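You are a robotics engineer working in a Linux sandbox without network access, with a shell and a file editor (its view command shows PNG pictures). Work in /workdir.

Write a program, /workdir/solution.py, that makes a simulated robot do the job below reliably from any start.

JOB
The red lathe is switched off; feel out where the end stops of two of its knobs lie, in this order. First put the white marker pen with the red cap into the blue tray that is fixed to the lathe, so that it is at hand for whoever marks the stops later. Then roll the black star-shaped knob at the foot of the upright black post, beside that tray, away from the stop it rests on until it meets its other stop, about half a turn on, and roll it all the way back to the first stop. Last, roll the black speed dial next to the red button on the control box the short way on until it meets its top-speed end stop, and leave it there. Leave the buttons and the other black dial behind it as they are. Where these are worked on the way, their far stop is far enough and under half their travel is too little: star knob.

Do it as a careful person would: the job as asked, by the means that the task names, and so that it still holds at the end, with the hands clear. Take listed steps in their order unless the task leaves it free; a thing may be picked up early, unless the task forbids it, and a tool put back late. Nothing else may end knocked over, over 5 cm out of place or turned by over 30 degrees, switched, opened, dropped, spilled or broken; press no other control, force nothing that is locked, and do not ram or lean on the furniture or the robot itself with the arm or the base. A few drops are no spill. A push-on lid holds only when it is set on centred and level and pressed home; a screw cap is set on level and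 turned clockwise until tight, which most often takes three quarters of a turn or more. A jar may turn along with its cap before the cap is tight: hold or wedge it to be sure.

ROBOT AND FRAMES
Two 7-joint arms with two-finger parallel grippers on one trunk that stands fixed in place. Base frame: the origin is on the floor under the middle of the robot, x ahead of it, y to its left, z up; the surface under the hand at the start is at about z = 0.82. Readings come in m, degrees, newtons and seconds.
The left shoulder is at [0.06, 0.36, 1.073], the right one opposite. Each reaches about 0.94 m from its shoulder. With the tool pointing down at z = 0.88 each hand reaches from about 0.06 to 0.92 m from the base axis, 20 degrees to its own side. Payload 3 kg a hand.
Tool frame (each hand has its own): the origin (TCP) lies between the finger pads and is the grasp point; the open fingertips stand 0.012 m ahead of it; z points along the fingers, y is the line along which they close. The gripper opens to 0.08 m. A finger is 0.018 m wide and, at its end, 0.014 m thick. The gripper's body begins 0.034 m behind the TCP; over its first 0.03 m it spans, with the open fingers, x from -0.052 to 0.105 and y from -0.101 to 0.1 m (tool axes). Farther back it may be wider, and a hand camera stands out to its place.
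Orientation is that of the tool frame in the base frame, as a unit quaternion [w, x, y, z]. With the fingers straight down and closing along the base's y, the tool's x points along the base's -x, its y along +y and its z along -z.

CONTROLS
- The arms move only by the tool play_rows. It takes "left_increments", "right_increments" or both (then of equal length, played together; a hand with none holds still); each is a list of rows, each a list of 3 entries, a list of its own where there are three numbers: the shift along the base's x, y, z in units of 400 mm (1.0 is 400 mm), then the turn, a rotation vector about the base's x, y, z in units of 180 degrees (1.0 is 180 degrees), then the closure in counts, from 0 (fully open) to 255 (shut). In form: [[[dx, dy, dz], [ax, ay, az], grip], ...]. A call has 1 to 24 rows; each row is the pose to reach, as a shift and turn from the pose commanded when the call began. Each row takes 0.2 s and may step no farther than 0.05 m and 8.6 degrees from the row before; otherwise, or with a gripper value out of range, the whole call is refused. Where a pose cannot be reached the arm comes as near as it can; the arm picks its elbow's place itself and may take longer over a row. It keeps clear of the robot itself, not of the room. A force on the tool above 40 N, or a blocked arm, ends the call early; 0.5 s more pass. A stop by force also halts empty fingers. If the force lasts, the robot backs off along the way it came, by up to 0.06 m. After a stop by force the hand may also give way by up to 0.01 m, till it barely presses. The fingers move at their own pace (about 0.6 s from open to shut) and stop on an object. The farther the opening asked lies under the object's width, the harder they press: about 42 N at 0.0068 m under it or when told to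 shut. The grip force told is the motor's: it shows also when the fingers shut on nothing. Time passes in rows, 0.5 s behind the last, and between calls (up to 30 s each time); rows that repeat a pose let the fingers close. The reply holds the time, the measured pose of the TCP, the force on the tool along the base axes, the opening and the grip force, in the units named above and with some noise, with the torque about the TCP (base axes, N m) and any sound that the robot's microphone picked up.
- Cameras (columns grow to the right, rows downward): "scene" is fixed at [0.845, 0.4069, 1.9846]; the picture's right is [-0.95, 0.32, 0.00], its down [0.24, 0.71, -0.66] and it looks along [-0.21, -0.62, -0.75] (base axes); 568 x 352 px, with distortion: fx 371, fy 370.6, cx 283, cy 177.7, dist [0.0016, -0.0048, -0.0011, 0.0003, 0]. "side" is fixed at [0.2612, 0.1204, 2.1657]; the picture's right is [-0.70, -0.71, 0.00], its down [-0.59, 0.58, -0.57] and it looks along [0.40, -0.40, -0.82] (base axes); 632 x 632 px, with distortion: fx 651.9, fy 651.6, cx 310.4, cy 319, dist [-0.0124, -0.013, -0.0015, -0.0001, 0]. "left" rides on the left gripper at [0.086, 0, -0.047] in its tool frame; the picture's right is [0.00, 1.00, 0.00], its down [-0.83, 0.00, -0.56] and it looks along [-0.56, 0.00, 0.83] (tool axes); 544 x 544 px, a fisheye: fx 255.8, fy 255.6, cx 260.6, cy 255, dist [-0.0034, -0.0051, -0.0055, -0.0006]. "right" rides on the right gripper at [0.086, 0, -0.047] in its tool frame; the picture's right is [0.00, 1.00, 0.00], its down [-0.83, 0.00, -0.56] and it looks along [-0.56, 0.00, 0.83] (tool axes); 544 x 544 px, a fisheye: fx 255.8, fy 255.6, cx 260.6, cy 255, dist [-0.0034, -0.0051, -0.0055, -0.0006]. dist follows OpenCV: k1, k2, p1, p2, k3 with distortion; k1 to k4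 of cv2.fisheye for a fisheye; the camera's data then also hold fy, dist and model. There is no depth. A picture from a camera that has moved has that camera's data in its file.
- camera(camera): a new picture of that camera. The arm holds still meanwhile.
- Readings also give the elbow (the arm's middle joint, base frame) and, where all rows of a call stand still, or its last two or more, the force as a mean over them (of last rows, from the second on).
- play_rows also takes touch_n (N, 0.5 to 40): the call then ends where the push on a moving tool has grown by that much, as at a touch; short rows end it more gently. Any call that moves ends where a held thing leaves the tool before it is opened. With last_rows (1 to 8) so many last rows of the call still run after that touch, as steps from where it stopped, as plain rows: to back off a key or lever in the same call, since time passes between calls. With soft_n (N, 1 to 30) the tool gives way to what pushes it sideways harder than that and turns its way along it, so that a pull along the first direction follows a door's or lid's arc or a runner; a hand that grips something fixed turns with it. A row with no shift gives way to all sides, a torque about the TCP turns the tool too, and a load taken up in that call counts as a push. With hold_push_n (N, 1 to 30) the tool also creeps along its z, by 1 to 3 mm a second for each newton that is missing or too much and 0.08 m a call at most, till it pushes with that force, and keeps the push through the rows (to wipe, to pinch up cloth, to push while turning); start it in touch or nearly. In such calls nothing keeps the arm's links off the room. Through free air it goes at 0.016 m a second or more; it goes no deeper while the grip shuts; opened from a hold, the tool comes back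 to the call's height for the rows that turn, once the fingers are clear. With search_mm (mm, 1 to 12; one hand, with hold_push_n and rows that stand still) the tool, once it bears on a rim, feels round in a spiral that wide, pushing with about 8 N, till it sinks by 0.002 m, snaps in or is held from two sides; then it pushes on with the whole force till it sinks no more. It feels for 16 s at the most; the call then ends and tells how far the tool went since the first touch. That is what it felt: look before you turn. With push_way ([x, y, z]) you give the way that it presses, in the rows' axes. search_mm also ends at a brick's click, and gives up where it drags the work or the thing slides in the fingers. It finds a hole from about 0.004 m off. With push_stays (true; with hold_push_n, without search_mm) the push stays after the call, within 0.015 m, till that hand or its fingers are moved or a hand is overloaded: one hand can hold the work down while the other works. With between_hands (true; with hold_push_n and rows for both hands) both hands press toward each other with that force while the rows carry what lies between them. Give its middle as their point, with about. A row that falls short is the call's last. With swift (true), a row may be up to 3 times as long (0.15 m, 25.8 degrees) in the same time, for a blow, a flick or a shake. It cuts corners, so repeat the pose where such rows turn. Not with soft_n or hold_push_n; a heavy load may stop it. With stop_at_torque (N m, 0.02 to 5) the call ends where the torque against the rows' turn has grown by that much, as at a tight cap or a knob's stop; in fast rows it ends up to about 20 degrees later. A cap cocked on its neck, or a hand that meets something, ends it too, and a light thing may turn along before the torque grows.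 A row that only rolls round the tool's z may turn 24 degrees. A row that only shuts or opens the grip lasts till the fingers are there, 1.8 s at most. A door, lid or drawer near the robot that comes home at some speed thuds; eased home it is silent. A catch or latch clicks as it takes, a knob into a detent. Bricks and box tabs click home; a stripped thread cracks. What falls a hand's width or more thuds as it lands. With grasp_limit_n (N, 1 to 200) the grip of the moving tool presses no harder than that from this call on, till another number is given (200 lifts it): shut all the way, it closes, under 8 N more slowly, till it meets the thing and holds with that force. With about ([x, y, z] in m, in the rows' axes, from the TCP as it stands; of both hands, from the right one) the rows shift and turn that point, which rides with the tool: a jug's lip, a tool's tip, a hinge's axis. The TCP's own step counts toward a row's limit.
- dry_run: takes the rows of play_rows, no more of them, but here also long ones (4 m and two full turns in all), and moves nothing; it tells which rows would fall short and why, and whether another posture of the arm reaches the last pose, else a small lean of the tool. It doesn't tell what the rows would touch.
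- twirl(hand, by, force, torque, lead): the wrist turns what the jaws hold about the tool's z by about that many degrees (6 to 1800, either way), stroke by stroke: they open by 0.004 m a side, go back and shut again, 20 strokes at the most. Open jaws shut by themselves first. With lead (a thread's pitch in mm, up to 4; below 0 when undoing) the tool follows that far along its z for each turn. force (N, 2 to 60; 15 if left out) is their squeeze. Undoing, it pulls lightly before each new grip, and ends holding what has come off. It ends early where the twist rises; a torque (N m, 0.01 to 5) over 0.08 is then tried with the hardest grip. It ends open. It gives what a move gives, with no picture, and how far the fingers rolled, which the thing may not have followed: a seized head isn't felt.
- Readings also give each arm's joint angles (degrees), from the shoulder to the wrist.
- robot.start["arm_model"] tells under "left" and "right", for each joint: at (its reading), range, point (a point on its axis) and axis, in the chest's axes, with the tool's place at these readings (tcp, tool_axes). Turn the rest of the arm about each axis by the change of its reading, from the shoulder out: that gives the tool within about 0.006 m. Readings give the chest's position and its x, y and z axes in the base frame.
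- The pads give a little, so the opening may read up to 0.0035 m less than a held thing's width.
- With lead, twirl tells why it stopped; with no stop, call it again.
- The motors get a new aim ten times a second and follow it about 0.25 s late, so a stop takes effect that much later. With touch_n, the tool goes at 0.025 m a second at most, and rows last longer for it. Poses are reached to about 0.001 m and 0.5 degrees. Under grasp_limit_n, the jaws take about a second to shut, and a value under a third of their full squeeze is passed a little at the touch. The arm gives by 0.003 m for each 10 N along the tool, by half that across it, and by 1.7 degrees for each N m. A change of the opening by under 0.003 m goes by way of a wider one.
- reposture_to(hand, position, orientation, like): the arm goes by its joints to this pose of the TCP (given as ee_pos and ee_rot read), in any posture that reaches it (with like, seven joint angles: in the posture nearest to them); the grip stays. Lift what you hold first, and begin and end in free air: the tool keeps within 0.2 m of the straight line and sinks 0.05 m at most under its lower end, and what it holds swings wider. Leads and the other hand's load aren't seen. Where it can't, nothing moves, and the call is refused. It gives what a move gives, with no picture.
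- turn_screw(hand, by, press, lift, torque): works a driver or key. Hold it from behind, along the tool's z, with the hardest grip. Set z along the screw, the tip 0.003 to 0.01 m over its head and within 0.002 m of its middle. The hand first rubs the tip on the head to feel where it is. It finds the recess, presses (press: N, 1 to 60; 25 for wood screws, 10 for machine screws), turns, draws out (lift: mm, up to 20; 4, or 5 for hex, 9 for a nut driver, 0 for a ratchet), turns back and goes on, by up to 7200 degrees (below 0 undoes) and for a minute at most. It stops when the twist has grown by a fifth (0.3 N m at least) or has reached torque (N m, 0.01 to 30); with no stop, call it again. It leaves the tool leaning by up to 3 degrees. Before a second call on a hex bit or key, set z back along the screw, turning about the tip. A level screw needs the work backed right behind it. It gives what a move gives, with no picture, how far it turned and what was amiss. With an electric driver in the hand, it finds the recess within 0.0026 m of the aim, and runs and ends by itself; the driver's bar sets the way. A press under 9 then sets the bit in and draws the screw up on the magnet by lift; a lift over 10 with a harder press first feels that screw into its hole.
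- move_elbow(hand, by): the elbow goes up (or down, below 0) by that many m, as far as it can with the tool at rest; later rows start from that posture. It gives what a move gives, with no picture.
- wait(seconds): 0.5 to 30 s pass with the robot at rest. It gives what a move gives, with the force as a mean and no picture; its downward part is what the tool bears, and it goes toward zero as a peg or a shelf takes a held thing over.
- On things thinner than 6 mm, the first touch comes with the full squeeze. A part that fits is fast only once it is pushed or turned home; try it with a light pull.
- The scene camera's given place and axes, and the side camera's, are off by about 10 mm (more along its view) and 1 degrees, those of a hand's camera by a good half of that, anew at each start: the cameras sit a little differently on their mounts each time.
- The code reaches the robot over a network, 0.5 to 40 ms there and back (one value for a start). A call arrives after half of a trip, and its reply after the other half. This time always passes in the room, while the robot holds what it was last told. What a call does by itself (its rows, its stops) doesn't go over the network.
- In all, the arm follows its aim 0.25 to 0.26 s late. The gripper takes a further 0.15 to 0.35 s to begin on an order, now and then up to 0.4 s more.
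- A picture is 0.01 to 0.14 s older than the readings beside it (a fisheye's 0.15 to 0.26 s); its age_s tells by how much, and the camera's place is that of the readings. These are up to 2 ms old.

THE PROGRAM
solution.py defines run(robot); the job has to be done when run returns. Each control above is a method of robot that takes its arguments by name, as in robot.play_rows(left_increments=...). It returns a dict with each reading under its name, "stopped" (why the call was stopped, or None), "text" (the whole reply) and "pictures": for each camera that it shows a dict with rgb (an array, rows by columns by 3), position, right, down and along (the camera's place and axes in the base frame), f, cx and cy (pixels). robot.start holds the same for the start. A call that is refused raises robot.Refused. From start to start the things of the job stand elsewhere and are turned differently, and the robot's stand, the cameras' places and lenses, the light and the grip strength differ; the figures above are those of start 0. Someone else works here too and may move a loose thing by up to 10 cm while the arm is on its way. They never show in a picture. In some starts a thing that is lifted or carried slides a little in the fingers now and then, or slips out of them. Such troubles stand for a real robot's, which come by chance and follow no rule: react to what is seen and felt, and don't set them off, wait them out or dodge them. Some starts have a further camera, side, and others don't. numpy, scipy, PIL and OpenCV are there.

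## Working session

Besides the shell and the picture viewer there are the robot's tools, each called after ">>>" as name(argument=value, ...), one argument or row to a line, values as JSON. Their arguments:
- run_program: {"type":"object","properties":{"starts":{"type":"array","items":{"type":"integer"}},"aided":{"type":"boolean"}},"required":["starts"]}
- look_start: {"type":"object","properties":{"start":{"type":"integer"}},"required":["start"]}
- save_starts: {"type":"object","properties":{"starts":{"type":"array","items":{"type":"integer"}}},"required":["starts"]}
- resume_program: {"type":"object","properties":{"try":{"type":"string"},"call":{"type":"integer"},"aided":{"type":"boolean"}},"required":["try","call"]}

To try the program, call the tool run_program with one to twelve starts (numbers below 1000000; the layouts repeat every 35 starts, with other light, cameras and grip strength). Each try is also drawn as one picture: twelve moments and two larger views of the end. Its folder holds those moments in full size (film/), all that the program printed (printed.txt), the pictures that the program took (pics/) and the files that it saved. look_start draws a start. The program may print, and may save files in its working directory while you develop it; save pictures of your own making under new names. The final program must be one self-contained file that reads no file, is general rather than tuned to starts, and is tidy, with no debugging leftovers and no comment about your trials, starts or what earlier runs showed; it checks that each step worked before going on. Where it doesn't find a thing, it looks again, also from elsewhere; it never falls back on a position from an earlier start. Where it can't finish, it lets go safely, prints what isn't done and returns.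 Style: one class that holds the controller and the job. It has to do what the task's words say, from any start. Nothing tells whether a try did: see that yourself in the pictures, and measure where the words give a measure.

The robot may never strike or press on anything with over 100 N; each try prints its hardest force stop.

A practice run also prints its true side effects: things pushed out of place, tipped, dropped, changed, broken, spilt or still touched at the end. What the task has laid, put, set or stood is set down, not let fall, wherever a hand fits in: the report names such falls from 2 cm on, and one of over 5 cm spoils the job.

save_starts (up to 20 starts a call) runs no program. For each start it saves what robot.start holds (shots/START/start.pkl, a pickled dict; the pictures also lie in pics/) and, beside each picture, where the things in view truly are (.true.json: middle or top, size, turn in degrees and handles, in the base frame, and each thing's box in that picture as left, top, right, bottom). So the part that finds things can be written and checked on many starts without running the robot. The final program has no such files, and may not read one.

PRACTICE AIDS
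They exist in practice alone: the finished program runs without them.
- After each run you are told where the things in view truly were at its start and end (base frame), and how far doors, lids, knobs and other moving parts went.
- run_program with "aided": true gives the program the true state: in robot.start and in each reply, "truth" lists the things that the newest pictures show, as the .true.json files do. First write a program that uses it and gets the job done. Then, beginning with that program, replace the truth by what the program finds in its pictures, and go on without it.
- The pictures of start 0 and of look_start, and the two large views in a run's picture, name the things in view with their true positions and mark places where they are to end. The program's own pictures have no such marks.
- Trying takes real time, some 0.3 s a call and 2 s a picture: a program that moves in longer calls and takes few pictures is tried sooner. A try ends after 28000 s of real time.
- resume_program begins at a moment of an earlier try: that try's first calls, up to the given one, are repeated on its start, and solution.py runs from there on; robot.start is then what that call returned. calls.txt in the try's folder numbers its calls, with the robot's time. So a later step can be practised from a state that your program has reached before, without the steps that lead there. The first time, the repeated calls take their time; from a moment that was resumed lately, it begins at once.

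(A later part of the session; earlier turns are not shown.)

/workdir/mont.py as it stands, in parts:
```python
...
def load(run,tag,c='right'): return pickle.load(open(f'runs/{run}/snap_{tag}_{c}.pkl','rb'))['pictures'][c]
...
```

>>> run_program(
  starts=[15,16,17,18,19,21,22,23,24,25,27,29],
  aided=true,
)

```text
start 15: the program ran to its end; ended at 74 s after 44 calls; force stops 0; side effects: none; picture: runs/023_start15/film.png
truly, at the start (base frame, m): marker pen middle [0.318, -0.128, 0.829], turned 85.0 degrees; blue dust tray top [0.798, -0.05, 0.968], turned -90.0 degrees; star knob middle [0.846, -0.222, 0.998], turned to 180.0 degrees (shut 0.0, open 180.0); speed dial middle [0.923, -0.397, 1.216], turned to 235.0 degrees (shut 0.0, open 270.0)
truly, at the end (base frame, m): marker pen middle [0.798, -0.049, 0.979], turned -58.0 degrees; blue dust tray top [0.798, -0.05, 0.968], turned -90.0 degrees; star knob middle [0.846, -0.222, 0.998], turned to 180.0 degrees (shut 0.0, open 180.0); speed dial middle [0.923, -0.397, 1.216], turned to 235.0 degrees (shut 0.0, open 270.0); blue resin handle middle [0.95, -0.067, 1.105], turned 90.0 degrees; first chuck jaw middle [0.914, -0.153, 1.101], slid to 0.008 (shut 0.0, open 0.014); accessory post middle [0.884, -0.2, 1.047], slid to -0.0 (shut 0.0, open 0.035); second chuck jaw middle [0.954, -0.153, 1.069], slid to 0.008 (shut 0.0, open 0.014); chuck screw middle [0.916, -0.187, 1.132], turned to 853.3 degrees (shut 0.0, open 1440.0); fourth chuck jaw middle [0.946, -0.153, 1.141], slid to 0.008 (shut 0.0, open 0.014); thin drill bit middle [0.943, -0.082, 0.948], turned -97.0 degrees; taped drill bit middle [0.956, -0.073, 0.95], turned -96.0 degrees; tool rest banjo middle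 [0.943, -0.167, 0.973], slid to 0.0 (shut -0.05, open 0.012); third chuck jaw middle [0.986, -0.153, 1.109], slid to 0.008 (shut 0.0, open 0.014); corkscrew blue shaving middle [0.975, -0.103, 0.949], turned -90.0 degrees; looped blue shaving middle [0.974, 0.0, 0.947], turned -90.0 degrees
truly, parts that move: star knob turns from 0 (shut) to 180 (open) degrees: 180 at the start, 180 to 180 on the way, 180 at the end; speed dial turns from 0 (shut) to 270 (open) degrees: 235 at the start, 235 to 235 on the way, 235 at the end; chuck screw turns from 0 (shut) to 1440 (open) degrees: 853.3 at the start, 853.3 to 853.3 on the way, 853.3 at the end; green start button slides from 0 (shut) to 4 (open) mm: -0 at the start, -0 to -0 on the way, -0 at the end; first chuck jaw slides from 0 (shut) to 14 (open) mm: 8 at the start, 8 to 8 on the way, 8 at the end; fourth chuck jaw slides from 0 (shut) to 14 (open) mm: 8 at the start, 8 to 8 on the way, 8 at the end; accessory post slides from 0 (shut) to 35 (open) mm: -0 at the start, -0 to -0 on the way, -0 at the end; red stop button slides from 0 (shut) to 4 (open) mm: -0 at the start, -0 to -0 on the way, -0 at the end
The job is done.

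start 16: the program ran to its end; ended at 75 s after 45 calls; force stops 0; side effects: none; picture: runs/023_start16/film.png
truly, at the start (base frame, m): marker pen middle [0.434, -0.048, 0.829], turned -80.0 degrees; blue dust tray top [0.798, -0.1, 0.968], turned -90.0 degrees; star knob middle [0.846, -0.272, 0.998], turned to 180.0 degrees (shut 0.0, open 180.0); speed dial middle [0.923, -0.447, 1.216], turned to 235.0 degrees (shut 0.0, open 270.0)
truly, at the end (base frame, m): marker pen middle [0.797, -0.098, 0.979], turned -58.0 degrees; blue dust tray top [0.798, -0.1, 0.968], turned -90.0 degrees; star knob middle [0.846, -0.272, 0.998], turned to 180.0 degrees (shut 0.0, open 180.0); speed dial middle [0.923, -0.447, 1.216], turned to 235.0 degrees (shut 0.0, open 270.0); blue resin handle middle [0.95, -0.117, 1.105], turned 90.0 degrees; first chuck jaw middle [0.914, -0.203, 1.101], slid to 0.008 (shut 0.0, open 0.014); accessory post middle [0.884, -0.25, 1.047], slid to -0.0 (shut 0.0, open 0.035); second chuck jaw middle [0.954, -0.203, 1.069], slid to 0.008 (shut 0.0, open 0.014); chuck screw middle [0.916, -0.237, 1.132], turned to 853.3 degrees (shut 0.0, open 1440.0); fourth chuck jaw middle [0.946, -0.203, 1.141], slid to 0.008 (shut 0.0, open 0.014); thin drill bit middle [0.943, -0.132, 0.948], turned -97.0 degrees; taped drill bit middle [0.956, -0.123, 0.95], turned -96.0 degrees; tool rest banjo middle [0.943, -0.217, 0.973], slid to -0.0 (shut -0.05, open 0.012); third chuck jaw middle [0.986, -0.203, 1.109], slid to 0.008 (shut 0.0, open 0.014); corkscrew blue shaving middle [0.975, -0.153, 0.949], turned -90.0 degrees; looped blue shaving middle [0.974, -0.05, 0.947], turned -90.0 degrees
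truly, parts that move: star knob turns from 0 (shut) to 180 (open) degrees: 180 at the start, 180 to 180 on the way, 180 at the end; speed dial turns from 0 (shut) to 270 (open) degrees: 235 at the start, 235 to 235 on the way, 235 at the end; chuck screw turns from 0 (shut) to 1440 (open) degrees: 853.3 at the start, 853.3 to 853.3 on the way, 853.3 at the end; green start button slides from 0 (shut) to 4 (open) mm: -0 at the start, -0 to -0 on the way, -0 at the end; first chuck jaw slides from 0 (shut) to 14 (open) mm: 8 at the start, 8 to 8 on the way, 8 at the end; fourth chuck jaw slides from 0 (shut) to 14 (open) mm: 8 at the start, 8 to 8 on the way, 8 at the end; red stop button slides from 0 (shut) to 4 (open) mm: -0 at the start, -0 to -0 on the way, -0 at the end; accessory post slides from 0 (shut) to 35 (open) mm: -0 at the start, -0 to -0 on the way, -0 at the end
The job is done.

start 17: the program ran to its end; ended at 74 s after 45 calls; force stops 0; side effects: none; picture: runs/023_start17/film.png
truly, at the start (base frame, m): marker pen middle [0.279, -0.116, 0.829], turned 101.0 degrees; blue dust tray top [0.798, -0.1, 0.968], turned -90.0 degrees; star knob middle [0.846, -0.272, 0.998], turned to 180.0 degrees (shut 0.0, open 180.0); speed dial middle [0.923, -0.447, 1.216], turned to 235.0 degrees (shut 0.0, open 270.0)
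truly, at the end (base frame, m): marker pen middle [0.797, -0.099, 0.98], turned 122.0 degrees; blue dust tray top [0.798, -0.1, 0.968], turned -90.0 degrees; star knob middle [0.846, -0.272, 0.998], turned to 180.0 degrees (shut 0.0, open 180.0); speed dial middle [0.923, -0.447, 1.216], turned to 235.0 degrees (shut 0.0, open 270.0); first chuck jaw middle [0.914, -0.204, 1.101], slid to 0.008 (shut 0.0, open 0.014); blue resin handle middle [0.95, -0.117, 1.105], turned 90.0 degrees; accessory post middle [0.884, -0.25, 1.047], slid to -0.0 (shut 0.0, open 0.035); second chuck jaw middle [0.954, -0.204, 1.069], slid to 0.008 (shut 0.0, open 0.014); chuck screw middle [0.916, -0.237, 1.132], turned to 853.3 degrees (shut 0.0, open 1440.0); fourth chuck jaw middle [0.946, -0.204, 1.141], slid to 0.008 (shut 0.0, open 0.014); thin drill bit middle [0.943, -0.133, 0.948], turned -97.0 degrees; taped drill bit middle [0.956, -0.124, 0.95], turned -96.0 degrees; tool rest banjo middle [0.943, -0.217, 0.973], slid to 0.0 (shut -0.05, open 0.012); third chuck jaw middle [0.986, -0.204, 1.109], slid to 0.008 (shut 0.0, open 0.014); corkscrew blue shaving middle [0.975, -0.153, 0.949], turned -90.0 degrees; looped blue shaving middle [0.974, -0.051, 0.947], turned -90.0 degrees
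truly, parts that move: star knob turns from 0 (shut) to 180 (open) degrees: 180 at the start, 180 to 180 on the way, 180 at the end; speed dial turns from 0 (shut) to 270 (open) degrees: 235 at the start, 235 to 235 on the way, 235 at the end; green start button slides from 0 (shut) to 4 (open) mm: -0 at the start, -0 to -0 on the way, -0 at the end; chuck screw turns from 0 (shut) to 1440 (open) degrees: 853.3 at the start, 853.3 to 853.3 on the way, 853.3 at the end; first chuck jaw slides from 0 (shut) to 14 (open) mm: 8 at the start, 8 to 8 on the way, 8 at the end; fourth chuck jaw slides from 0 (shut) to 14 (open) mm: 8 at the start, 8 to 8 on the way, 8 at the end; accessory post slides from 0 (shut) to 35 (open) mm: -0 at the start, -0 to -0 on the way, -0 at the end; red stop button slides from 0 (shut) to 4 (open) mm: -0 at the start, -0 to -0 on the way, -0 at the end
The job is done.

start 18: the program ran to its end; ended at 74 s after 44 calls; force stops 0; side effects: none; picture: runs/023_start18/film.png
truly, at the start (base frame, m): marker pen middle [0.409, -0.065, 0.829], turned -177.0 degrees; blue dust tray top [0.798, -0.05, 0.968], turned -90.0 degrees; star knob middle [0.846, -0.222, 0.998], turned to 180.0 degrees (shut 0.0, open 180.0); speed dial middle [0.923, -0.397, 1.216], turned to 235.0 degrees (shut 0.0, open 270.0)
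truly, at the end (base frame, m): marker pen middle [0.798, -0.05, 0.98], turned 121.0 degrees; blue dust tray top [0.798, -0.05, 0.968], turned -90.0 degrees; star knob middle [0.846, -0.222, 0.998], turned to 180.0 degrees (shut 0.0, open 180.0); speed dial middle [0.923, -0.397, 1.216], turned to 235.0 degrees (shut 0.0, open 270.0); first chuck jaw middle [0.914, -0.153, 1.101], slid to 0.008 (shut 0.0, open 0.014); blue resin handle middle [0.95, -0.067, 1.105], turned 90.0 degrees; accessory post middle [0.884, -0.2, 1.047], slid to -0.0 (shut 0.0, open 0.035); chuck screw middle [0.916, -0.187, 1.132], turned to 853.3 degrees (shut 0.0, open 1440.0); second chuck jaw middle [0.954, -0.153, 1.069], slid to 0.008 (shut 0.0, open 0.014); fourth chuck jaw middle [0.946, -0.153, 1.141], slid to 0.008 (shut 0.0, open 0.014); thin drill bit middle [0.943, -0.082, 0.948], turned -97.0 degrees; taped drill bit middle [0.956, -0.073, 0.95], turned -96.0 degrees; tool rest banjo middle [0.943, -0.167, 0.973], slid to 0.0 (shut -0.05, open 0.012); third chuck jaw middle [0.986, -0.153, 1.109], slid to 0.008 (shut 0.0, open 0.014); corkscrew blue shaving middle [0.975, -0.103, 0.949], turned -90.0 degrees; looped blue shaving middle [0.974, 0.0, 0.947], turned -90.0 degrees
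truly, parts that move: star knob turns from 0 (shut) to 180 (open) degrees: 180 at the start, 180 to 180 on the way, 180 at the end; speed dial turns from 0 (shut) to 270 (open) degrees: 235 at the start, 235 to 235 on the way, 235 at the end; chuck screw turns from 0 (shut) to 1440 (open) degrees: 853.3 at the start, 853.3 to 853.3 on the way, 853.3 at the end; green start button slides from 0 (shut) to 4 (open) mm: -0 at the start, -0 to -0 on the way, -0 at the end; first chuck jaw slides from 0 (shut) to 14 (open) mm: 8 at the start, 8 to 8 on the way, 8 at the end; fourth chuck jaw slides from 0 (shut) to 14 (open) mm: 8 at the start, 8 to 8 on the way, 8 at the end; accessory post slides from 0 (shut) to 35 (open) mm: -0 at the start, -0 to -0 on the way, -0 at the end; red stop button slides from 0 (shut) to 4 (open) mm: -0 at the start, -0 to -0 on the way, -0 at the end
The job is done.

start 19: the program ran to its end; ended at 75 s after 46 calls; force stops 0; side effects: none; picture: runs/023_start19/film.png
truly, at the start (base frame, m): marker pen middle [0.329, -0.207, 0.829], turned 157.0 degrees; blue dust tray top [0.798, -0.05, 0.968], turned -90.0 degrees; star knob middle [0.846, -0.222, 0.998], turned to 180.0 degrees (shut 0.0, open 180.0); speed dial middle [0.923, -0.397, 1.216], turned to 235.0 degrees (shut 0.0, open 270.0)
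truly, at the end (base frame, m): marker pen middle [0.799, -0.048, 0.979], turned 122.0 degrees; blue dust tray top [0.798, -0.05, 0.968], turned -90.0 degrees; star knob middle [0.846, -0.222, 0.998], turned to 180.0 degrees (shut 0.0, open 180.0); speed dial middle [0.923, -0.397, 1.216], turned to 235.0 degrees (shut 0.0, open 270.0); first chuck jaw middle [0.914, -0.153, 1.101], slid to 0.008 (shut 0.0, open 0.014); blue resin handle middle [0.95, -0.067, 1.105], turned 90.0 degrees; accessory post middle [0.884, -0.2, 1.047], slid to -0.0 (shut 0.0, open 0.035); second chuck jaw middle [0.954, -0.153, 1.069], slid to 0.008 (shut 0.0, open 0.014); chuck screw middle [0.916, -0.187, 1.132], turned to 853.3 degrees (shut 0.0, open 1440.0); fourth chuck jaw middle [0.946, -0.153, 1.141], slid to 0.008 (shut 0.0, open 0.014); thin drill bit middle [0.943, -0.082, 0.948], turned -97.0 degrees; taped drill bit middle [0.956, -0.073, 0.95], turned -96.0 degrees; tool rest banjo middle [0.943, -0.167, 0.973], slid to 0.0 (shut -0.05, open 0.012); third chuck jaw middle [0.986, -0.153, 1.109], slid to 0.008 (shut 0.0, open 0.014); corkscrew blue shaving middle [0.975, -0.103, 0.949], turned -90.0 degrees; looped blue shaving middle [0.974, 0.0, 0.947], turned -90.0 degrees
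truly, parts that move: star knob turns from 0 (shut) to 180 (open) degrees: 180 at the start, 180 to 180 on the way, 180 at the end; speed dial turns from 0 (shut) to 270 (open) degrees: 235 at the start, 235 to 235 on the way, 235 at the end; chuck screw turns from 0 (shut) to 1440 (open) degrees: 853.3 at the start, 853.3 to 853.3 on the way, 853.3 at the end; first chuck jaw slides from 0 (shut) to 14 (open) mm: 8 at the start, 8 to 8 on the way, 8 at the end; fourth chuck jaw slides from 0 (shut) to 14 (open) mm: 8 at the start, 8 to 8 on the way, 8 at the end; green start button slides from 0 (shut) to 4 (open) mm: -0 at the start, -0 to -0 on the way, -0 at the end; accessory post slides from 0 (shut) to 35 (open) mm: -0 at the start, -0 to -0 on the way, -0 at the end; red stop button slides from 0 (shut) to 4 (open) mm: -0 at the start, -0 to -0 on the way, -0 at the end
The job is done.

start 21: the program ran to its end; ended at 83 s after 52 calls; force stops 0; side effects: none; picture: runs/023_start21/film.png
truly, at the start (base frame, m): marker pen middle [0.422, -0.175, 0.829], turned 167.0 degrees; blue dust tray top [0.798, -0.05, 0.968], turned -90.0 degrees; star knob middle [0.846, -0.222, 0.998], turned to 180.0 degrees (shut 0.0, open 180.0); speed dial middle [0.923, -0.397, 1.216], turned to 235.0 degrees (shut 0.0, open 270.0)
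truly, at the end (base frame, m): marker pen middle [0.789, -0.056, 0.979], turned 120.0 degrees; blue dust tray top [0.798, -0.05, 0.968], turned -90.0 degrees; star knob middle [0.846, -0.222, 0.998], turned to 180.0 degrees (shut 0.0, open 180.0); speed dial middle [0.923, -0.397, 1.216], turned to 235.0 degrees (shut 0.0, open 270.0); first chuck jaw middle [0.914, -0.153, 1.101], slid to 0.008 (shut 0.0, open 0.014); blue resin handle middle [0.95, -0.067, 1.105], turned 90.0 degrees; accessory post middle [0.884, -0.2, 1.047], slid to -0.0 (shut 0.0, open 0.035); second chuck jaw middle [0.954, -0.153, 1.069], slid to 0.008 (shut 0.0, open 0.014); fourth chuck jaw middle [0.946, -0.153, 1.141], slid to 0.008 (shut 0.0, open 0.014); thin drill bit middle [0.943, -0.082, 0.948], turned -97.0 degrees; taped drill bit middle [0.956, -0.073, 0.95], turned -96.0 degrees; tool rest banjo middle [0.943, -0.167, 0.973], slid to -0.0 (shut -0.05, open 0.012); third chuck jaw middle [0.986, -0.153, 1.109], slid to 0.008 (shut 0.0, open 0.014); corkscrew blue shaving middle [0.975, -0.103, 0.949], turned -90.0 degrees; looped blue shaving middle [0.974, 0.0, 0.947], turned -90.0 degrees; big tangled blue shaving middle [0.988, -0.062, 0.949], turned -90.0 degrees
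truly, parts that move: star knob turns from 0 (shut) to 180 (open) degrees: 180 at the start, 180 to 180 on the way, 180 at the end; speed dial turns from 0 (shut) to 270 (open) degrees: 235 at the start, 235 to 235 on the way, 235 at the end; green start button slides from 0 (shut) to 4 (open) mm: -0 at the start, -0 to -0 on the way, -0 at the end; first chuck jaw slides from 0 (shut) to 14 (open) mm: 8 at the start, 8 to 8 on the way, 8 at the end; fourth chuck jaw slides from 0 (shut) to 14 (open) mm: 8 at the start, 8 to 8 on the way, 8 at the end; red stop button slides from 0 (shut) to 4 (open) mm: -0 at the start, -0 to -0 on the way, -0 at the end; accessory post slides from 0 (shut) to 35 (open) mm: -0 at the start, -0 to -0 on the way, -0 at the end; four-jaw chuck turns from 0 (shut) to 360 (open) degrees: -0 at the start, -0 to -0 on the way, -0 at the end
The job is done.

start 22: the program ran to its end; ended at 71 s after 44 calls; force stops 0; side effects: none; picture: runs/023_start22/film.png
truly, at the start (base frame, m): marker pen middle [0.42, -0.346, 0.829], turned -78.0 degrees; blue dust tray top [0.798, -0.05, 0.968], turned -90.0 degrees; star knob middle [0.846, -0.222, 0.998], turned to 180.0 degrees (shut 0.0, open 180.0); speed dial middle [0.923, -0.397, 1.216], turned to 235.0 degrees (shut 0.0, open 270.0)
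truly, at the end (base frame, m): marker pen middle [0.792, -0.053, 0.977], turned -62.0 degrees; blue dust tray top [0.798, -0.05, 0.968], turned -90.0 degrees; star knob middle [0.846, -0.222, 0.998], turned to 180.0 degrees (shut 0.0, open 180.0); speed dial middle [0.923, -0.397, 1.216], turned to 235.0 degrees (shut 0.0, open 270.0); blue resin handle middle [0.95, -0.067, 1.105], turned 90.0 degrees; first chuck jaw middle [0.914, -0.153, 1.101], slid to 0.008 (shut 0.0, open 0.014); accessory post middle [0.884, -0.2, 1.047], slid to -0.0 (shut 0.0, open 0.035); second chuck jaw middle [0.954, -0.153, 1.069], slid to 0.008 (shut 0.0, open 0.014); chuck screw middle [0.916, -0.187, 1.132], turned to 853.3 degrees (shut 0.0, open 1440.0); fourth chuck jaw middle [0.946, -0.153, 1.141], slid to 0.008 (shut 0.0, open 0.014); thin drill bit middle [0.943, -0.082, 0.948], turned -97.0 degrees; taped drill bit middle [0.956, -0.073, 0.95], turned -96.0 degrees; tool rest banjo middle [0.943, -0.167, 0.973], slid to 0.0 (shut -0.05, open 0.012); third chuck jaw middle [0.986, -0.153, 1.109], slid to 0.008 (shut 0.0, open 0.014); corkscrew blue shaving middle [0.975, -0.103, 0.949], turned -90.0 degrees; looped blue shaving middle [0.974, 0.0, 0.947], turned -90.0 degrees
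truly, parts that move: star knob turns from 0 (shut) to 180 (open) degrees: 180 at the start, 180 to 180 on the way, 180 at the end; speed dial turns from 0 (shut) to 270 (open) degrees: 235 at the start, 235 to 235 on the way, 235 at the end; chuck screw turns from 0 (shut) to 1440 (open) degrees: 853.3 at the start, 853.3 to 853.3 on the way, 853.3 at the end; first chuck jaw slides from 0 (shut) to 14 (open) mm: 8 at the start, 8 to 8 on the way, 8 at the end; green start button slides from 0 (shut) to 4 (open) mm: -0 at the start, -0 to -0 on the way, -0 at the end; fourth chuck jaw slides from 0 (shut) to 14 (open) mm: 8 at the start, 8 to 8 on the way, 8 at the end; accessory post slides from 0 (shut) to 35 (open) mm: -0 at the start, -0 to -0 on the way, -0 at the end; red stop button slides from 0 (shut) to 4 (open) mm: -0 at the start, -0 to -0 on the way, -0 at the end
The job is done.

start 23: the program ran to its end; ended at 72 s after 44 calls; force stops 0; side effects: none; picture: runs/023_start23/film.png
truly, at the start (base frame, m): marker pen middle [0.396, -0.182, 0.829], turned -150.0 degrees; blue dust tray top [0.798, -0.05, 0.968], turned -90.0 degrees; star knob middle [0.846, -0.222, 0.998], turned to 180.0 degrees (shut 0.0, open 180.0); speed dial middle [0.923, -0.397, 1.216], turned to 235.0 degrees (shut 0.0, open 270.0)
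truly, at the end (base frame, m): marker pen middle [0.797, -0.049, 0.98], turned 122.0 degrees; blue dust tray top [0.798, -0.05, 0.968], turned -90.0 degrees; star knob middle [0.846, -0.222, 0.998], turned to 180.0 degrees (shut 0.0, open 180.0); speed dial middle [0.923, -0.397, 1.216], turned to 235.0 degrees (shut 0.0, open 270.0); first chuck jaw middle [0.914, -0.153, 1.101], slid to 0.008 (shut 0.0, open 0.014); blue resin handle middle [0.95, -0.067, 1.105], turned 90.0 degrees; accessory post middle [0.884, -0.2, 1.047], slid to -0.0 (shut 0.0, open 0.035); second chuck jaw middle [0.954, -0.153, 1.069], slid to 0.008 (shut 0.0, open 0.014); fourth chuck jaw middle [0.946, -0.153, 1.141], slid to 0.008 (shut 0.0, open 0.014); thin drill bit middle [0.943, -0.082, 0.948], turned -97.0 degrees; taped drill bit middle [0.956, -0.073, 0.95], turned -96.0 degrees; tool rest banjo middle [0.943, -0.167, 0.973], slid to 0.0 (shut -0.05, open 0.012); third chuck jaw middle [0.986, -0.153, 1.109], slid to 0.008 (shut 0.0, open 0.014); corkscrew blue shaving middle [0.975, -0.103, 0.949], turned -90.0 degrees; looped blue shaving middle [0.974, 0.0, 0.947], turned -90.0 degrees; big tangled blue shaving middle [0.988, -0.062, 0.949], turned -90.0 degrees
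truly, parts that move: star knob turns from 0 (shut) to 180 (open) degrees: 180 at the start, 180 to 180 on the way, 180 at the end; speed dial turns from 0 (shut) to 270 (open) degrees: 235 at the start, 235 to 235 on the way, 235 at the end; green start button slides from 0 (shut) to 4 (open) mm: -0 at the start, -0 to -0 on the way, -0 at the end; first chuck jaw slides from 0 (shut) to 14 (open) mm: 8 at the start, 8 to 8 on the way, 8 at the end; fourth chuck jaw slides from 0 (shut) to 14 (open) mm: 8 at the start, 8 to 8 on the way, 8 at the end; accessory post slides from 0 (shut) to 35 (open) mm: -0 at the start, -0 to -0 on the way, -0 at the end; red stop button slides from 0 (shut) to 4 (open) mm: -0 at the start, -0 to -0 on the way, -0 at the end; four-jaw chuck turns from 0 (shut) to 360 (open) degrees: -0 at the start, -0 to -0 on the way, -0 at the end
The job is done.

start 24: the program ran to its end; ended at 74 s after 44 calls; force stops 0; side effects: none; picture: runs/023_start24/film.png
truly, at the start (base frame, m): marker pen middle [0.341, -0.247, 0.829], turned 67.0 degrees; blue dust tray top [0.798, -0.05, 0.968], turned -90.0 degrees; star knob middle [0.846, -0.222, 0.998], turned to 180.0 degrees (shut 0.0, open 180.0); speed dial middle [0.923, -0.397, 1.216], turned to 235.0 degrees (shut 0.0, open 270.0)
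truly, at the end (base frame, m): marker pen middle [0.787, -0.055, 0.979], turned 120.0 degrees; blue dust tray top [0.798, -0.05, 0.968], turned -90.0 degrees; star knob middle [0.846, -0.222, 0.998], turned to 180.0 degrees (shut 0.0, open 180.0); speed dial middle [0.923, -0.397, 1.216], turned to 235.0 degrees (shut 0.0, open 270.0); first chuck jaw middle [0.914, -0.153, 1.101], slid to 0.008 (shut 0.0, open 0.014); blue resin handle middle [0.95, -0.067, 1.105], turned 90.0 degrees; accessory post middle [0.884, -0.2, 1.047], slid to -0.0 (shut 0.0, open 0.035); second chuck jaw middle [0.954, -0.153, 1.069], slid to 0.008 (shut 0.0, open 0.014); chuck screw middle [0.916, -0.187, 1.132], turned to 853.3 degrees (shut 0.0, open 1440.0); fourth chuck jaw middle [0.946, -0.153, 1.141], slid to 0.008 (shut 0.0, open 0.014); thin drill bit middle [0.943, -0.082, 0.948], turned -97.0 degrees; taped drill bit middle [0.956, -0.073, 0.95], turned -96.0 degrees; tool rest banjo middle [0.943, -0.167, 0.973], slid to -0.0 (shut -0.05, open 0.012); third chuck jaw middle [0.986, -0.153, 1.109], slid to 0.008 (shut 0.0, open 0.014); corkscrew blue shaving middle [0.975, -0.103, 0.949], turned -90.0 degrees; looped blue shaving middle [0.974, 0.0, 0.947], turned -90.0 degrees
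truly, parts that move: star knob turns from 0 (shut) to 180 (open) degrees: 180 at the start, 180 to 180 on the way, 180 at the end; speed dial turns from 0 (shut) to 270 (open) degrees: 235 at the start, 235 to 235 on the way, 235 at the end; chuck screw turns from 0 (shut) to 1440 (open) degrees: 853.3 at the start, 853.3 to 853.3 on the way, 853.3 at the end; green start button slides from 0 (shut) to 4 (open) mm: -0 at the start, -0 to -0 on the way, -0 at the end; first chuck jaw slides from 0 (shut) to 14 (open) mm: 8 at the start, 8 to 8 on the way, 8 at the end; fourth chuck jaw slides from 0 (shut) to 14 (open) mm: 8 at the start, 8 to 8 on the way, 8 at the end; red stop button slides from 0 (shut) to 4 (open) mm: -0 at the start, -0 to -0 on the way, -0 at the end; accessory post slides from 0 (shut) to 35 (open) mm: -0 at the start, -0 to -0 on the way, -0 at the end
The job is done.

start 25: the program ran to its end; ended at 82 s after 52 calls; force stops 0; side effects: none; picture: runs/023_start25/film.png
truly, at the start (base frame, m): marker pen middle [0.386, -0.13, 0.829], turned 21.0 degrees; blue dust tray top [0.798, -0.05, 0.968], turned -90.0 degrees; star knob middle [0.846, -0.222, 0.998], turned to 180.0 degrees (shut 0.0, open 180.0); speed dial middle [0.923, -0.397, 1.216], turned to 235.0 degrees (shut 0.0, open 270.0)
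truly, at the end (base frame, m): marker pen middle [0.797, -0.05, 0.98], turned -58.0 degrees; blue dust tray top [0.798, -0.05, 0.968], turned -90.0 degrees; star knob middle [0.846, -0.222, 0.998], turned to 180.0 degrees (shut 0.0, open 180.0); speed dial middle [0.923, -0.397, 1.216], turned to 235.0 degrees (shut 0.0, open 270.0); first chuck jaw middle [0.914, -0.153, 1.101], slid to 0.008 (shut 0.0, open 0.014); blue resin handle middle [0.95, -0.067, 1.105], turned 90.0 degrees; accessory post middle [0.884, -0.2, 1.047], slid to -0.0 (shut 0.0, open 0.035); second chuck jaw middle [0.954, -0.153, 1.069], slid to 0.008 (shut 0.0, open 0.014); chuck screw middle [0.916, -0.187, 1.132], turned to 853.3 degrees (shut 0.0, open 1440.0); fourth chuck jaw middle [0.946, -0.153, 1.141], slid to 0.008 (shut 0.0, open 0.014); thin drill bit middle [0.943, -0.082, 0.948], turned -97.0 degrees; taped drill bit middle [0.956, -0.073, 0.95], turned -96.0 degrees; tool rest banjo middle [0.943, -0.167, 0.973], slid to 0.0 (shut -0.05, open 0.012); third chuck jaw middle [0.986, -0.153, 1.109], slid to 0.008 (shut 0.0, open 0.014); corkscrew blue shaving middle [0.975, -0.103, 0.949], turned -90.0 degrees; looped blue shaving middle [0.974, 0.0, 0.947], turned -90.0 degrees
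truly, parts that move: star knob turns from 0 (shut) to 180 (open) degrees: 180 at the start, 180 to 180 on the way, 180 at the end; speed dial turns from 0 (shut) to 270 (open) degrees: 235 at the start, 235 to 235 on the way, 235 at the end; chuck screw turns from 0 (shut) to 1440 (open) degrees: 853.3 at the start, 853.3 to 853.3 on the way, 853.3 at the end; green start button slides from 0 (shut) to 4 (open) mm: -0 at the start, -0 to -0 on the way, -0 at the end; first chuck jaw slides from 0 (shut) to 14 (open) mm: 8 at the start, 8 to 8 on the way, 8 at the end; fourth chuck jaw slides from 0 (shut) to 14 (open) mm: 8 at the start, 8 to 8 on the way, 8 at the end; red stop button slides from 0 (shut) to 4 (open) mm: -0 at the start, -0 to -0 on the way, -0 at the end; accessory post slides from 0 (shut) to 35 (open) mm: -0 at the start, -0 to -0 on the way, -0 at the end
The job is done.

start 27: the program ran to its end; ended at 71 s after 44 calls; force stops 0; side effects: none; picture: runs/023_start27/film.png
truly, at the start (base frame, m): marker pen middle [0.38, -0.31, 0.829], turned -163.0 degrees; blue dust tray top [0.798, -0.05, 0.968], turned -90.0 degrees; star knob middle [0.846, -0.222, 0.998], turned to 180.0 degrees (shut 0.0, open 180.0); speed dial middle [0.923, -0.397, 1.216], turned to 235.0 degrees (shut 0.0, open 270.0)
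truly, at the end (base frame, m): marker pen middle [0.797, -0.049, 0.98], turned 122.0 degrees; blue dust tray top [0.798, -0.05, 0.968], turned -90.0 degrees; star knob middle [0.846, -0.222, 0.998], turned to 180.0 degrees (shut 0.0, open 180.0); speed dial middle [0.923, -0.397, 1.216], turned to 235.0 degrees (shut 0.0, open 270.0); first chuck jaw middle [0.914, -0.153, 1.101], slid to 0.008 (shut 0.0, open 0.014); blue resin handle middle [0.95, -0.067, 1.105], turned 90.0 degrees; accessory post middle [0.884, -0.2, 1.047], slid to -0.0 (shut 0.0, open 0.035); chuck screw middle [0.916, -0.187, 1.132], turned to 853.3 degrees (shut 0.0, open 1440.0); second chuck jaw middle [0.954, -0.153, 1.069], slid to 0.008 (shut 0.0, open 0.014); fourth chuck jaw middle [0.946, -0.153, 1.141], slid to 0.008 (shut 0.0, open 0.014); thin drill bit middle [0.943, -0.082, 0.948], turned -97.0 degrees; taped drill bit middle [0.956, -0.073, 0.95], turned -96.0 degrees; tool rest banjo middle [0.943, -0.167, 0.973], slid to -0.0 (shut -0.05, open 0.012); third chuck jaw middle [0.986, -0.153, 1.109], slid to 0.008 (shut 0.0, open 0.014); corkscrew blue shaving middle [0.975, -0.103, 0.949], turned -90.0 degrees; looped blue shaving middle [0.974, 0.0, 0.947], turned -90.0 degrees
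truly, parts that move: star knob turns from 0 (shut) to 180 (open) degrees: 180 at the start, 180 to 180 on the way, 180 at the end; speed dial turns from 0 (shut) to 270 (open) degrees: 235 at the start, 235 to 235 on the way, 235 at the end; chuck screw turns from 0 (shut) to 1440 (open) degrees: 853.3 at the start, 853.3 to 853.3 on the way, 853.3 at the end; green start button slides from 0 (shut) to 4 (open) mm: -0 at the start, -0 to -0 on the way, -0 at the end; first chuck jaw slides from 0 (shut) to 14 (open) mm: 8 at the start, 8 to 8 on the way, 8 at the end; fourth chuck jaw slides from 0 (shut) to 14 (open) mm: 8 at the start, 8 to 8 on the way, 8 at the end; accessory post slides from 0 (shut) to 35 (open) mm: -0 at the start, -0 to -0 on the way, -0 at the end; red stop button slides from 0 (shut) to 4 (open) mm: -0 at the start, -0 to -0 on the way, -0 at the end
The job is done.

start 29: the program ran to its end; ended at 79 s after 52 calls; force stops 0; side effects: none; picture: runs/023_start29/film.png
truly, at the start (base frame, m): marker pen middle [0.392, -0.355, 0.829], turned -4.0 degrees; blue dust tray top [0.798, -0.05, 0.968], turned -90.0 degrees; star knob middle [0.846, -0.222, 0.998], turned to 180.0 degrees (shut 0.0, open 180.0); speed dial middle [0.923, -0.397, 1.216], turned to 235.0 degrees (shut 0.0, open 270.0)
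truly, at the end (base frame, m): marker pen middle [0.798, -0.05, 0.98], turned -59.0 degrees; blue dust tray top [0.798, -0.05, 0.968], turned -90.0 degrees; star knob middle [0.846, -0.222, 0.998], turned to 180.0 degrees (shut 0.0, open 180.0); speed dial middle [0.923, -0.397, 1.216], turned to 235.0 degrees (shut 0.0, open 270.0); blue resin handle middle [0.95, -0.067, 1.105], turned 90.0 degrees; first chuck jaw middle [0.914, -0.153, 1.101], slid to 0.008 (shut 0.0, open 0.014); accessory post middle [0.884, -0.2, 1.047], slid to -0.0 (shut 0.0, open 0.035); second chuck jaw middle [0.954, -0.153, 1.069], slid to 0.008 (shut 0.0, open 0.014); chuck screw middle [0.916, -0.187, 1.132], turned to 853.3 degrees (shut 0.0, open 1440.0); fourth chuck jaw middle [0.946, -0.153, 1.141], slid to 0.008 (shut 0.0, open 0.014); thin drill bit middle [0.943, -0.082, 0.948], turned -97.0 degrees; taped drill bit middle [0.956, -0.073, 0.95], turned -96.0 degrees; tool rest banjo middle [0.943, -0.167, 0.973], slid to 0.0 (shut -0.05, open 0.012); third chuck jaw middle [0.986, -0.153, 1.109], slid to 0.008 (shut 0.0, open 0.014); corkscrew blue shaving middle [0.975, -0.103, 0.949], turned -90.0 degrees; looped blue shaving middle [0.974, 0.0, 0.947], turned -90.0 degrees
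truly, parts that move: star knob turns from 0 (shut) to 180 (open) degrees: 180 at the start, 180 to 180 on the way, 180 at the end; speed dial turns from 0 (shut) to 270 (open) degrees: 235 at the start, 235 to 235 on the way, 235 at the end; chuck screw turns from 0 (shut) to 1440 (open) degrees: 853.3 at the start, 853.3 to 853.3 on the way, 853.3 at the end; green start button slides from 0 (shut) to 4 (open) mm: -0 at the start, -0 to -0 on the way, -0 at the end; first chuck jaw slides from 0 (shut) to 14 (open) mm: 8 at the start, 8 to 8 on the way, 8 at the end; fourth chuck jaw slides from 0 (shut) to 14 (open) mm: 8 at the start, 8 to 8 on the way, 8 at the end; accessory post slides from 0 (shut) to 35 (open) mm: -0 at the start, -0 to -0 on the way, -0 at the end; red stop button slides from 0 (shut) to 4 (open) mm: -0 at the start, -0 to -0 on the way, -0 at the end
The job is done.
```

```bash
cd /workdir; for s in 21 25 29; do echo == $s; grep -E "pen_in_hand|see_pen|camera .*pen" runs/023_start$s/log.txt | sed 's/array//g; s/np.float..//g' | cut -c1-120; done; for s in 15 16 17 18 19 22 23 24 27; do grep -E "pen_in_hand" runs/023_start$s/log.txt | sed 's/array//g; s/np.float..//g; s/  # pen_in_hand//' | cut -c1-70 | tr '\n' ' '; echo; done
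```

```text
== 21
20 camera ['look', 'find_pen'] ([0.422, -0.175, 0.829], 167.0, [0.82, 0.838])
  # see_pen (([ 0.4219, -0.1761,  0.8288]), ([-0.9724,  0.2335,  0.    ]))
24 camera ['look', 'pick_pen'] ([0.422, -0.175, 0.829], 167.0, [0.82, 0.838])
  # see_pen (([ 0.4221, -0.1761,  0.8288]), ([-0.9732,  0.2299,  0.    ]))
27 camera ['look', 'pick_pen'] ([0.357, -0.203, 0.829], 169.0, [0.82, 0.838])
  # see_pen (([ 0.3569, -0.2041,  0.8288]), ([-0.9809,  0.1947,  0.    ]))
32 camera ['look', 'pick_pen'] ([0.357, -0.203, 0.829], 169.0, [0.82, 0.838])
  # see_pen (([ 0.3567, -0.2043,  0.8288]), ([-0.9825,  0.186 ,  0.    ]))
35 camera ['look', 'pick_pen'] ([0.357, -0.203, 0.829], 169.0, [0.82, 0.838])
  # see_pen (([ 0.3569, -0.2045,  0.8288]), ([-0.9826,  0.1859,  0.    ]))
  # pen_in_hand (([-0.0037,  0.    ,  0.0069]), ([0.9989, 0.    , 0.0474]), (0.5831798))
  # pen_in_hand (([-0.0004, -0.    ,  0.0058]), ([ 1.    ,  0.    , -0.0095]), (0.6557444))
51 camera ['look', 'stow_pen'] ([0.789, -0.056, 0.979], 120.0, [0.966, 0.992])
  # see_pen (([ 0.7894, -0.057 ,  0.9768]), ([-0.5122,  0.8589,  0.    ]))
== 25
20 camera ['look', 'find_pen'] ([0.386, -0.13, 0.829], 21.0, [0.82, 0.838])
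  # see_pen (([ 0.3852, -0.1292,  0.8297]), ([0.9351, 0.3543, 0.    ]))
24 camera ['look', 'pick_pen'] ([0.386, -0.13, 0.829], 21.0, [0.82, 0.838])
  # see_pen (([ 0.3862, -0.1285,  0.8297]), ([0.9351, 0.3543, 0.    ]))
27 camera ['look', 'pick_pen'] ([0.403, -0.201, 0.829], 16.0, [0.816, 0.841])
  # see_pen (([ 0.4049, -0.2029,  0.8297]), ([0.9573, 0.2892, 0.    ]))
32 camera ['look', 'pick_pen'] ([0.403, -0.201, 0.829], 16.0, [0.816, 0.841])
  # see_pen (([ 0.4042, -0.2024,  0.8297]), ([0.9579, 0.2872, 0.    ]))
35 camera ['look', 'pick_pen'] ([0.403, -0.201, 0.829], 16.0, [0.816, 0.841])
  # see_pen (([ 0.4047, -0.2026,  0.8297]), ([0.9562, 0.2928, 0.    ]))
  # pen_in_hand (([-0.0001,  0.    ,  0.0053]), ([-0.9999, -0.    , -0.0146]), (0.6558512))
  # pen_in_hand (([-0.0004, -0.    ,  0.0059]), ([-0.9998, -0.    , -0.0178]), (0.6884932))
51 camera ['look', 'stow_pen'] ([0.797, -0.05, 0.98], -58.0, [0.964, 0.995])
  # see_pen (([ 0.7965, -0.0521,  0.9777]), ([ 0.5267, -0.8501,  0.    ]))
== 29
20 camera ['look', 'find_pen'] ([0.392, -0.355, 0.829], -4.0, [0.82, 0.838])
  # see_pen (([ 0.3922, -0.3539,  0.8296]), ([ 0.9982, -0.0606,  0.    ]))
24 camera ['look', 'pick_pen'] ([0.392, -0.355, 0.829], -4.0, [0.82, 0.838])
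  # see_pen (([ 0.3922, -0.3535,  0.8296]), ([ 0.998 , -0.0631,  0.    ]))
27 camera ['look', 'pick_pen'] ([0.36, -0.423, 0.829], -11.0, [0.816, 0.841])
  # see_pen (([ 0.3595, -0.4239,  0.8296]), ([ 0.9823, -0.1872,  0.    ]))
32 camera ['look', 'pick_pen'] ([0.36, -0.423, 0.829], -11.0, [0.816, 0.841])
  # see_pen (([ 0.3595, -0.424 ,  0.8296]), ([ 0.9828, -0.1848,  0.    ]))
35 camera ['look', 'pick_pen'] ([0.36, -0.423, 0.829], -11.0, [0.816, 0.841])
  # see_pen (([ 0.3599, -0.4236,  0.8296]), ([ 0.9826, -0.1857,  0.    ]))
  # pen_in_hand (([0.0005, 0.    , 0.0054]), ([-1.    , -0.    , -0.0025]), (0.75391245))
  # pen_in_hand (([-0.0001,  0.    ,  0.0059]), ([-0.9995, -0.    , -0.0309]), (0.7618473))
51 camera ['look', 'stow_pen'] ([0.798, -0.05, 0.98], -59.0, [0.964, 0.995])
  # see_pen (([ 0.7975, -0.0509,  0.9801]), ([ 0.5251, -0.8504,  0.0336]))
 (([0.0005, 0.    , 0.0047]), ([-1.    , -0.    , -0.0015]), (0.600054  (([-0.0008, -0.    ,  0.0052]), ([-0.9997, -0.    , -0.0228]), (0.722 
 (([ 0.0008, -0.    ,  0.0045]), ([-1.    ,  0.    ,  0.0002]), (0.885  (([0.    , 0.    , 0.0035]), ([-0.9996, -0.    , -0.0265]), (0.80315) 
 (([-0.0001, -0.    ,  0.0056]), ([ 1.    ,  0.    , -0.0087]), (0.750  (([0.    , 0.    , 0.0054]), ([ 1.    ,  0.    , -0.0018]), (0.788752 
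 (([-0.0031,  0.    ,  0.0095]), ([1.    , 0.    , 0.0003]), (0.564150  (([-0.    ,  0.    ,  0.0107]), ([0.9997, 0.    , 0.0227]), (0.632940 
 (([0.0034, 0.    , 0.0067]), ([ 0.9876,  0.    , -0.157 ]), (0.524630  (([-0.001 ,  0.    ,  0.0041]), ([0.999 , 0.    , 0.0447]), (0.440001 
 (([-0.0004, -0.    ,  0.0059]), ([-1., -0., -0.]), (0.7053514))  (([-0.0013, -0.    ,  0.0092]), ([-1.    , -0.    , -0.0081]), (0.757 
 (([-0.0003,  0.    ,  0.0045]), ([0.9993, 0.    , 0.0362]), (0.622251  (([-0.0002,  0.    ,  0.0084]), ([1.    , 0.    , 0.0042]), (0.787976 
 (([-0.0005,  0.    ,  0.0047]), ([0.9993, 0.    , 0.0377]), (0.518593  (([ 0.   , -0.   ,  0.006]), ([ 0.9998,  0.    , -0.0174]), (0.551895 
 (([-0.0009,  0.    ,  0.0057]), ([1.    , 0.    , 0.0023]), (0.822155  (([-0.0007,  0.    ,  0.0108]), ([0.9998, 0.    , 0.0203]), (0.819352 
```

```bash
cd /workdir; sed -n '/pick_pen/,$p' runs/023_start25/log.txt | tail -32 | cut -c1-230
```

```text
  # search_pen (array([ 0.4047, -0.2026,  0.8297]), array([0.9562, 0.2928, 0.    ]), np.float32(0.9156585))
  # search_pen (array([ 0.4041, -0.2028,  0.8303]), array([0.9553, 0.2954, 0.0051]), np.float32(0.91541576))
  # see_pen (array([ 0.4047, -0.2026,  0.8297]), array([0.9562, 0.2928, 0.    ]))
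36 play ['line', 'pick_pen'] 56.7 [0.4043, -0.2022, 0.836] F [0.3, -1.1, 0.2] M [-0.03, 0.02, -0.02] 0.0399 0.0 ey -0.1792 [180.0, 235.0]  
37 play ['line', 'grip'] 59.0 [0.4043, -0.2021, 0.8359] F [0.2, 0.5, -0.1] M [0.02, 0.0, -0.01] 0.0161 29.7 ey -0.1792 [180.0, 235.0]  
38 play ['line', 'pick_pen'] 60.3 [0.404, -0.2014, 0.8951] F [0.2, -1.3, -0.5] M [0.03, 0.01, -0.01] 0.0161 29.7 ey -0.1903 [180.0, 235.0]  
  # pick_pen True
39 wait ['rest', 'look'] 61.4 [0.404, -0.2013, 0.8952] F [-0.1, -1.3, 0.2] M [-0.01, 0.01, 0.01] 0.0161 29.8 ey -0.1903 [180.0, 235.0]  
40 camera ['look', 'pose_to_lay'] ([0.403, -0.2, 0.889], 17.0, [0.875, 0.902])
  # pen_in_hand (array([-0.0001,  0.    ,  0.0053]), array([-0.9999, -0.    , -0.0146]), np.float32(0.6558512))
  # pose_to_lay (array([ 0.7959, -0.0514,  0.9834]), np.True_)
41 repo ['swing', 'travel'] 65.5 [0.5973, -0.1301, 1.0444] F [0.4, -0.7, 0.1] M [-0.03, -0.01, 0.01] 0.0161 30.4 ey -0.2254 [180.0, 235.0]  
42 repo ['swing', 'travel'] 68.3 [0.7959, -0.0519, 1.0331] F [0.3, -0.2, -0.2] M [-0.01, 0.02, -0.02] 0.0161 29.8 ey -0.2265 [180.0, 235.0]  
43 wait ['rest', 'look'] 69.4 [0.7958, -0.0519, 1.0332] F [0.0, 0.3, 0.2] M [-0.01, 0.0, -0.01] 0.0161 29.9 ey -0.2265 [180.0, 235.0]  
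44 camera ['look', 'pose_to_lay'] ([0.798, -0.05, 1.027], -58.0, [1.014, 1.04])
  # pen_in_hand (array([-0.0004, -0.    ,  0.0059]), array([-0.9998, -0.    , -0.0178]), np.float32(0.6884932))
  # pose_to_lay (array([ 0.7956, -0.0512,  0.984 ]), np.True_)
45 play ['line', 'lay_pen'] 71.1 [0.7958, -0.0519, 1.0331] F [0.1, 0.3, -0.3] M [0.01, 0.01, -0.01] 0.0161 29.9 ey -0.2265 [180.0, 235.0]  
46 play ['line', 'lay_pen'] 71.8 [0.7959, -0.0505, 1.0143] F [0.0, 0.2, -0.9] M [0.01, 0.0, 0.04] 0.0161 29.8 ey -0.2217 [180.0, 235.0]  
47 play ['line', 'lay_pen'] 74.2 [0.7959, -0.0521, 0.987] F [0.0, 0.1, -0.6] M [-0.01, 0.0, 0.0] 0.0161 29.7 ey -0.2195 [180.0, 235.0] STOP stopped in row 9 (right hand): the force on the tool changed by as much as was asked; the 
48 play ['line', 'open_to'] 76.0 [0.7958, -0.0521, 0.9871] F [0.2, -0.6, -0.6] M [-0.01, 0.02, 0.03] 0.0278 0.0 ey -0.2195 [180.0, 235.0]  
49 play ['line', 'lay_pen'] 77.5 [0.7978, -0.0534, 1.0761] F [-0.6, 0.5, -0.9] M [0.03, 0.02, 0.0] 0.0278 0.0 ey -0.2288 [180.0, 235.0]  
  # carry_pen True
50 wait ['rest', 'look'] 78.5 [0.7974, -0.0531, 1.0766] F [0.8, 0.0, -0.4] M [0.01, -0.02, 0.02] 0.0278 0.0 ey -0.2327 [180.0, 235.0]  
51 camera ['look', 'stow_pen'] ([0.797, -0.05, 0.98], -58.0, [0.964, 0.995])
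  # search_pen (array([ 0.8071, -0.0283,  0.8297]), array([-0.5318,  0.8469,  0.    ]), np.float32(0.2273234))
  # search_pen (array([ 0.7979, -0.0122,  0.8235]), array([-0.3636,  0.3531,  0.862 ]), np.float32(0.3300836))
  # search_pen (array([ 0.7965, -0.0521,  0.9777]), array([ 0.5267, -0.8501,  0.    ]), np.float32(0.66702086))
  # search_pen (array([ 0.796 , -0.0515,  0.9801]), array([ 0.5269, -0.8493,  0.0333]), np.float32(0.7346193))
  # see_pen (array([ 0.7965, -0.0521,  0.9777]), array([ 0.5267, -0.8501,  0.    ]))
52 play ['line', 'open_to'] 82.0 [0.7974, -0.0532, 1.0766] F [-1.6, 0.0, 0.0] M [-0.01, 0.04, -0.05] 0.0796 0.2 ey -0.2327 [180.0, 235.0]  
  # lies_in_tray True
```

```bash
cd /workdir; python3 - <<'E'
import re,glob,ast,numpy as np
for f in sorted(glob.glob('runs/02[13]_*/log.txt')):
    L=open(f).read().split('\n'); out=[]
    for i,l in enumerate(L):
        if "camera ['look', 'pose_to_lay']" in l:
            p=ast.literal_eval(l[l.index('] (')+2:])[0]
            t=ast.literal_eval(re.search(r'\] [\d.]+ (\[.*?\])',L[i-1]).group(1))
            out.append(np.round((np.array(p)-t)*1000))
    ops=[re.search(r'\] (0\.\d+) [\d.]+ ey',l).group(1) for l in L if "'pose_to_lay'" not in l and ("lay_pen" in l or "'travel'" in l) and re.search(r'\] (0\.01\d+) [\d.]+ ey',l)]
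    print(f[5:-8],*out,ops[0],ops[-1])
E
```

```text
021_start10 [-1. -0. -8.] [ 0.  1. -9.] 0.0157 0.0157
021_start11 [-1. -1. -5.] [-1.  0. -6.] 0.0161 0.0161
021_start14 [-1.  1. -7.] [-0.  1. -6.] 0.0159 0.0159
021_start2 [ 1.  0. -6.] [ 1. -1. -6.] 0.0162 0.0162
021_start4 [ 1.  3. -6.] [ 1.  3. -5.] 0.0159 0.0159
021_start6 [-3. -0. -6.] [-1.  2. -7.] 0.0161 0.0161
021_start7 [-2. -1. -7.] [ 2.  2. -6.] 0.0159 0.0159
021_start8 [-2.  1. -6.] [-1.  1. -6.] 0.0161 0.0161
023_start15 [ 2. -2. -4.] [-1.  1. -4.] 0.0159 0.0159
023_start16 [-1.  1. -5.] [-1.  1. -3.] 0.0157 0.0156
023_start17 [ 1.  2. -6.] [ 1.  3. -6.] 0.016 0.016
023_start18 [-1.  1. -8.] [  3.   3. -11.] 0.0154 0.0154
023_start19 [-1.  2. -5.] [ 2.  1. -5.] 0.0159 0.0167
023_start21 [-1.  2. -6.] [ 1.  3. -5.] 0.0156 0.0156
023_start22 [-1. -1. -6.] [ 0.  1. -8.] 0.0156 0.0156
023_start23 [-2. -0. -5.] [ 2.  3. -8.] 0.0158 0.0157
023_start24 [ 2.  1. -6.] [ 1.  3. -6.] 0.0161 0.0161
023_start25 [-1.  1. -6.] [ 2.  2. -6.] 0.0161 0.0161
023_start27 [-1.  1. -6.] [  3.   3. -11.] 0.0159 0.0158
023_start29 [-0.  1. -6.] [ 2.  2. -5.] 0.0161 0.0161
```

```bash
cd /workdir; python3 - <<'E'
import json,glob,collections
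D=collections.defaultdict(list)
for s in range(35):
    seen={}
    for p in glob.glob(f'shots/{s}/pics/*.true.json'):
        d=json.load(open(p))
        for t in (d if isinstance(d,list) else d.get('things',d)): seen[t['name']]=t
    for n,t in seen.items(): D[n].append(t)
for n,v in D.items(): print(n,len(v),{k:x for k,x in v[0].items() if k not in('name','box')})
E
ls runs/023_start25/film | head -20
```

```text
marker pen 35 {'centre': [0.328, -0.349, 0.829], 'size': [0.135, 0.02, 0.018], 'yaw': 92.0, 'tilt': 0, 'foot_top_z': [0.82, 0.838]}
blue dust tray 35 {'top': [0.798, -0.05, 0.968], 'size': [0.128, 0.094], 'yaw': -90.0}
star knob 35 {'centre': [0.846, -0.222, 0.998], 'handles': [[0.843, -0.223, 0.998]], 'moves': 'turns', 'axis': [0.87, 0.5, 0.0], 'pivot': [0.884, -0.2, 0.998], 'now': 180.0, 'shut_open': [0.0, 180.0]}
speed dial 35 {'centre': [0.923, -0.397, 1.216], 'handles': [[0.923, -0.397, 1.22]], 'moves': 'turns', 'axis': [0.0, 0.0, -1.0], 'pivot': [0.923, -0.397, 1.207], 'now': 235.0, 'shut_open': [0.0, 270.0]}
00_0s.png
01_6s.png
02_14s.png
03_29s.png
04_37s.png
05_42s.png
06_48s.png
07_54s.png
08_59s.png
09_71s.png
10_77s.png
11_82s.png
```

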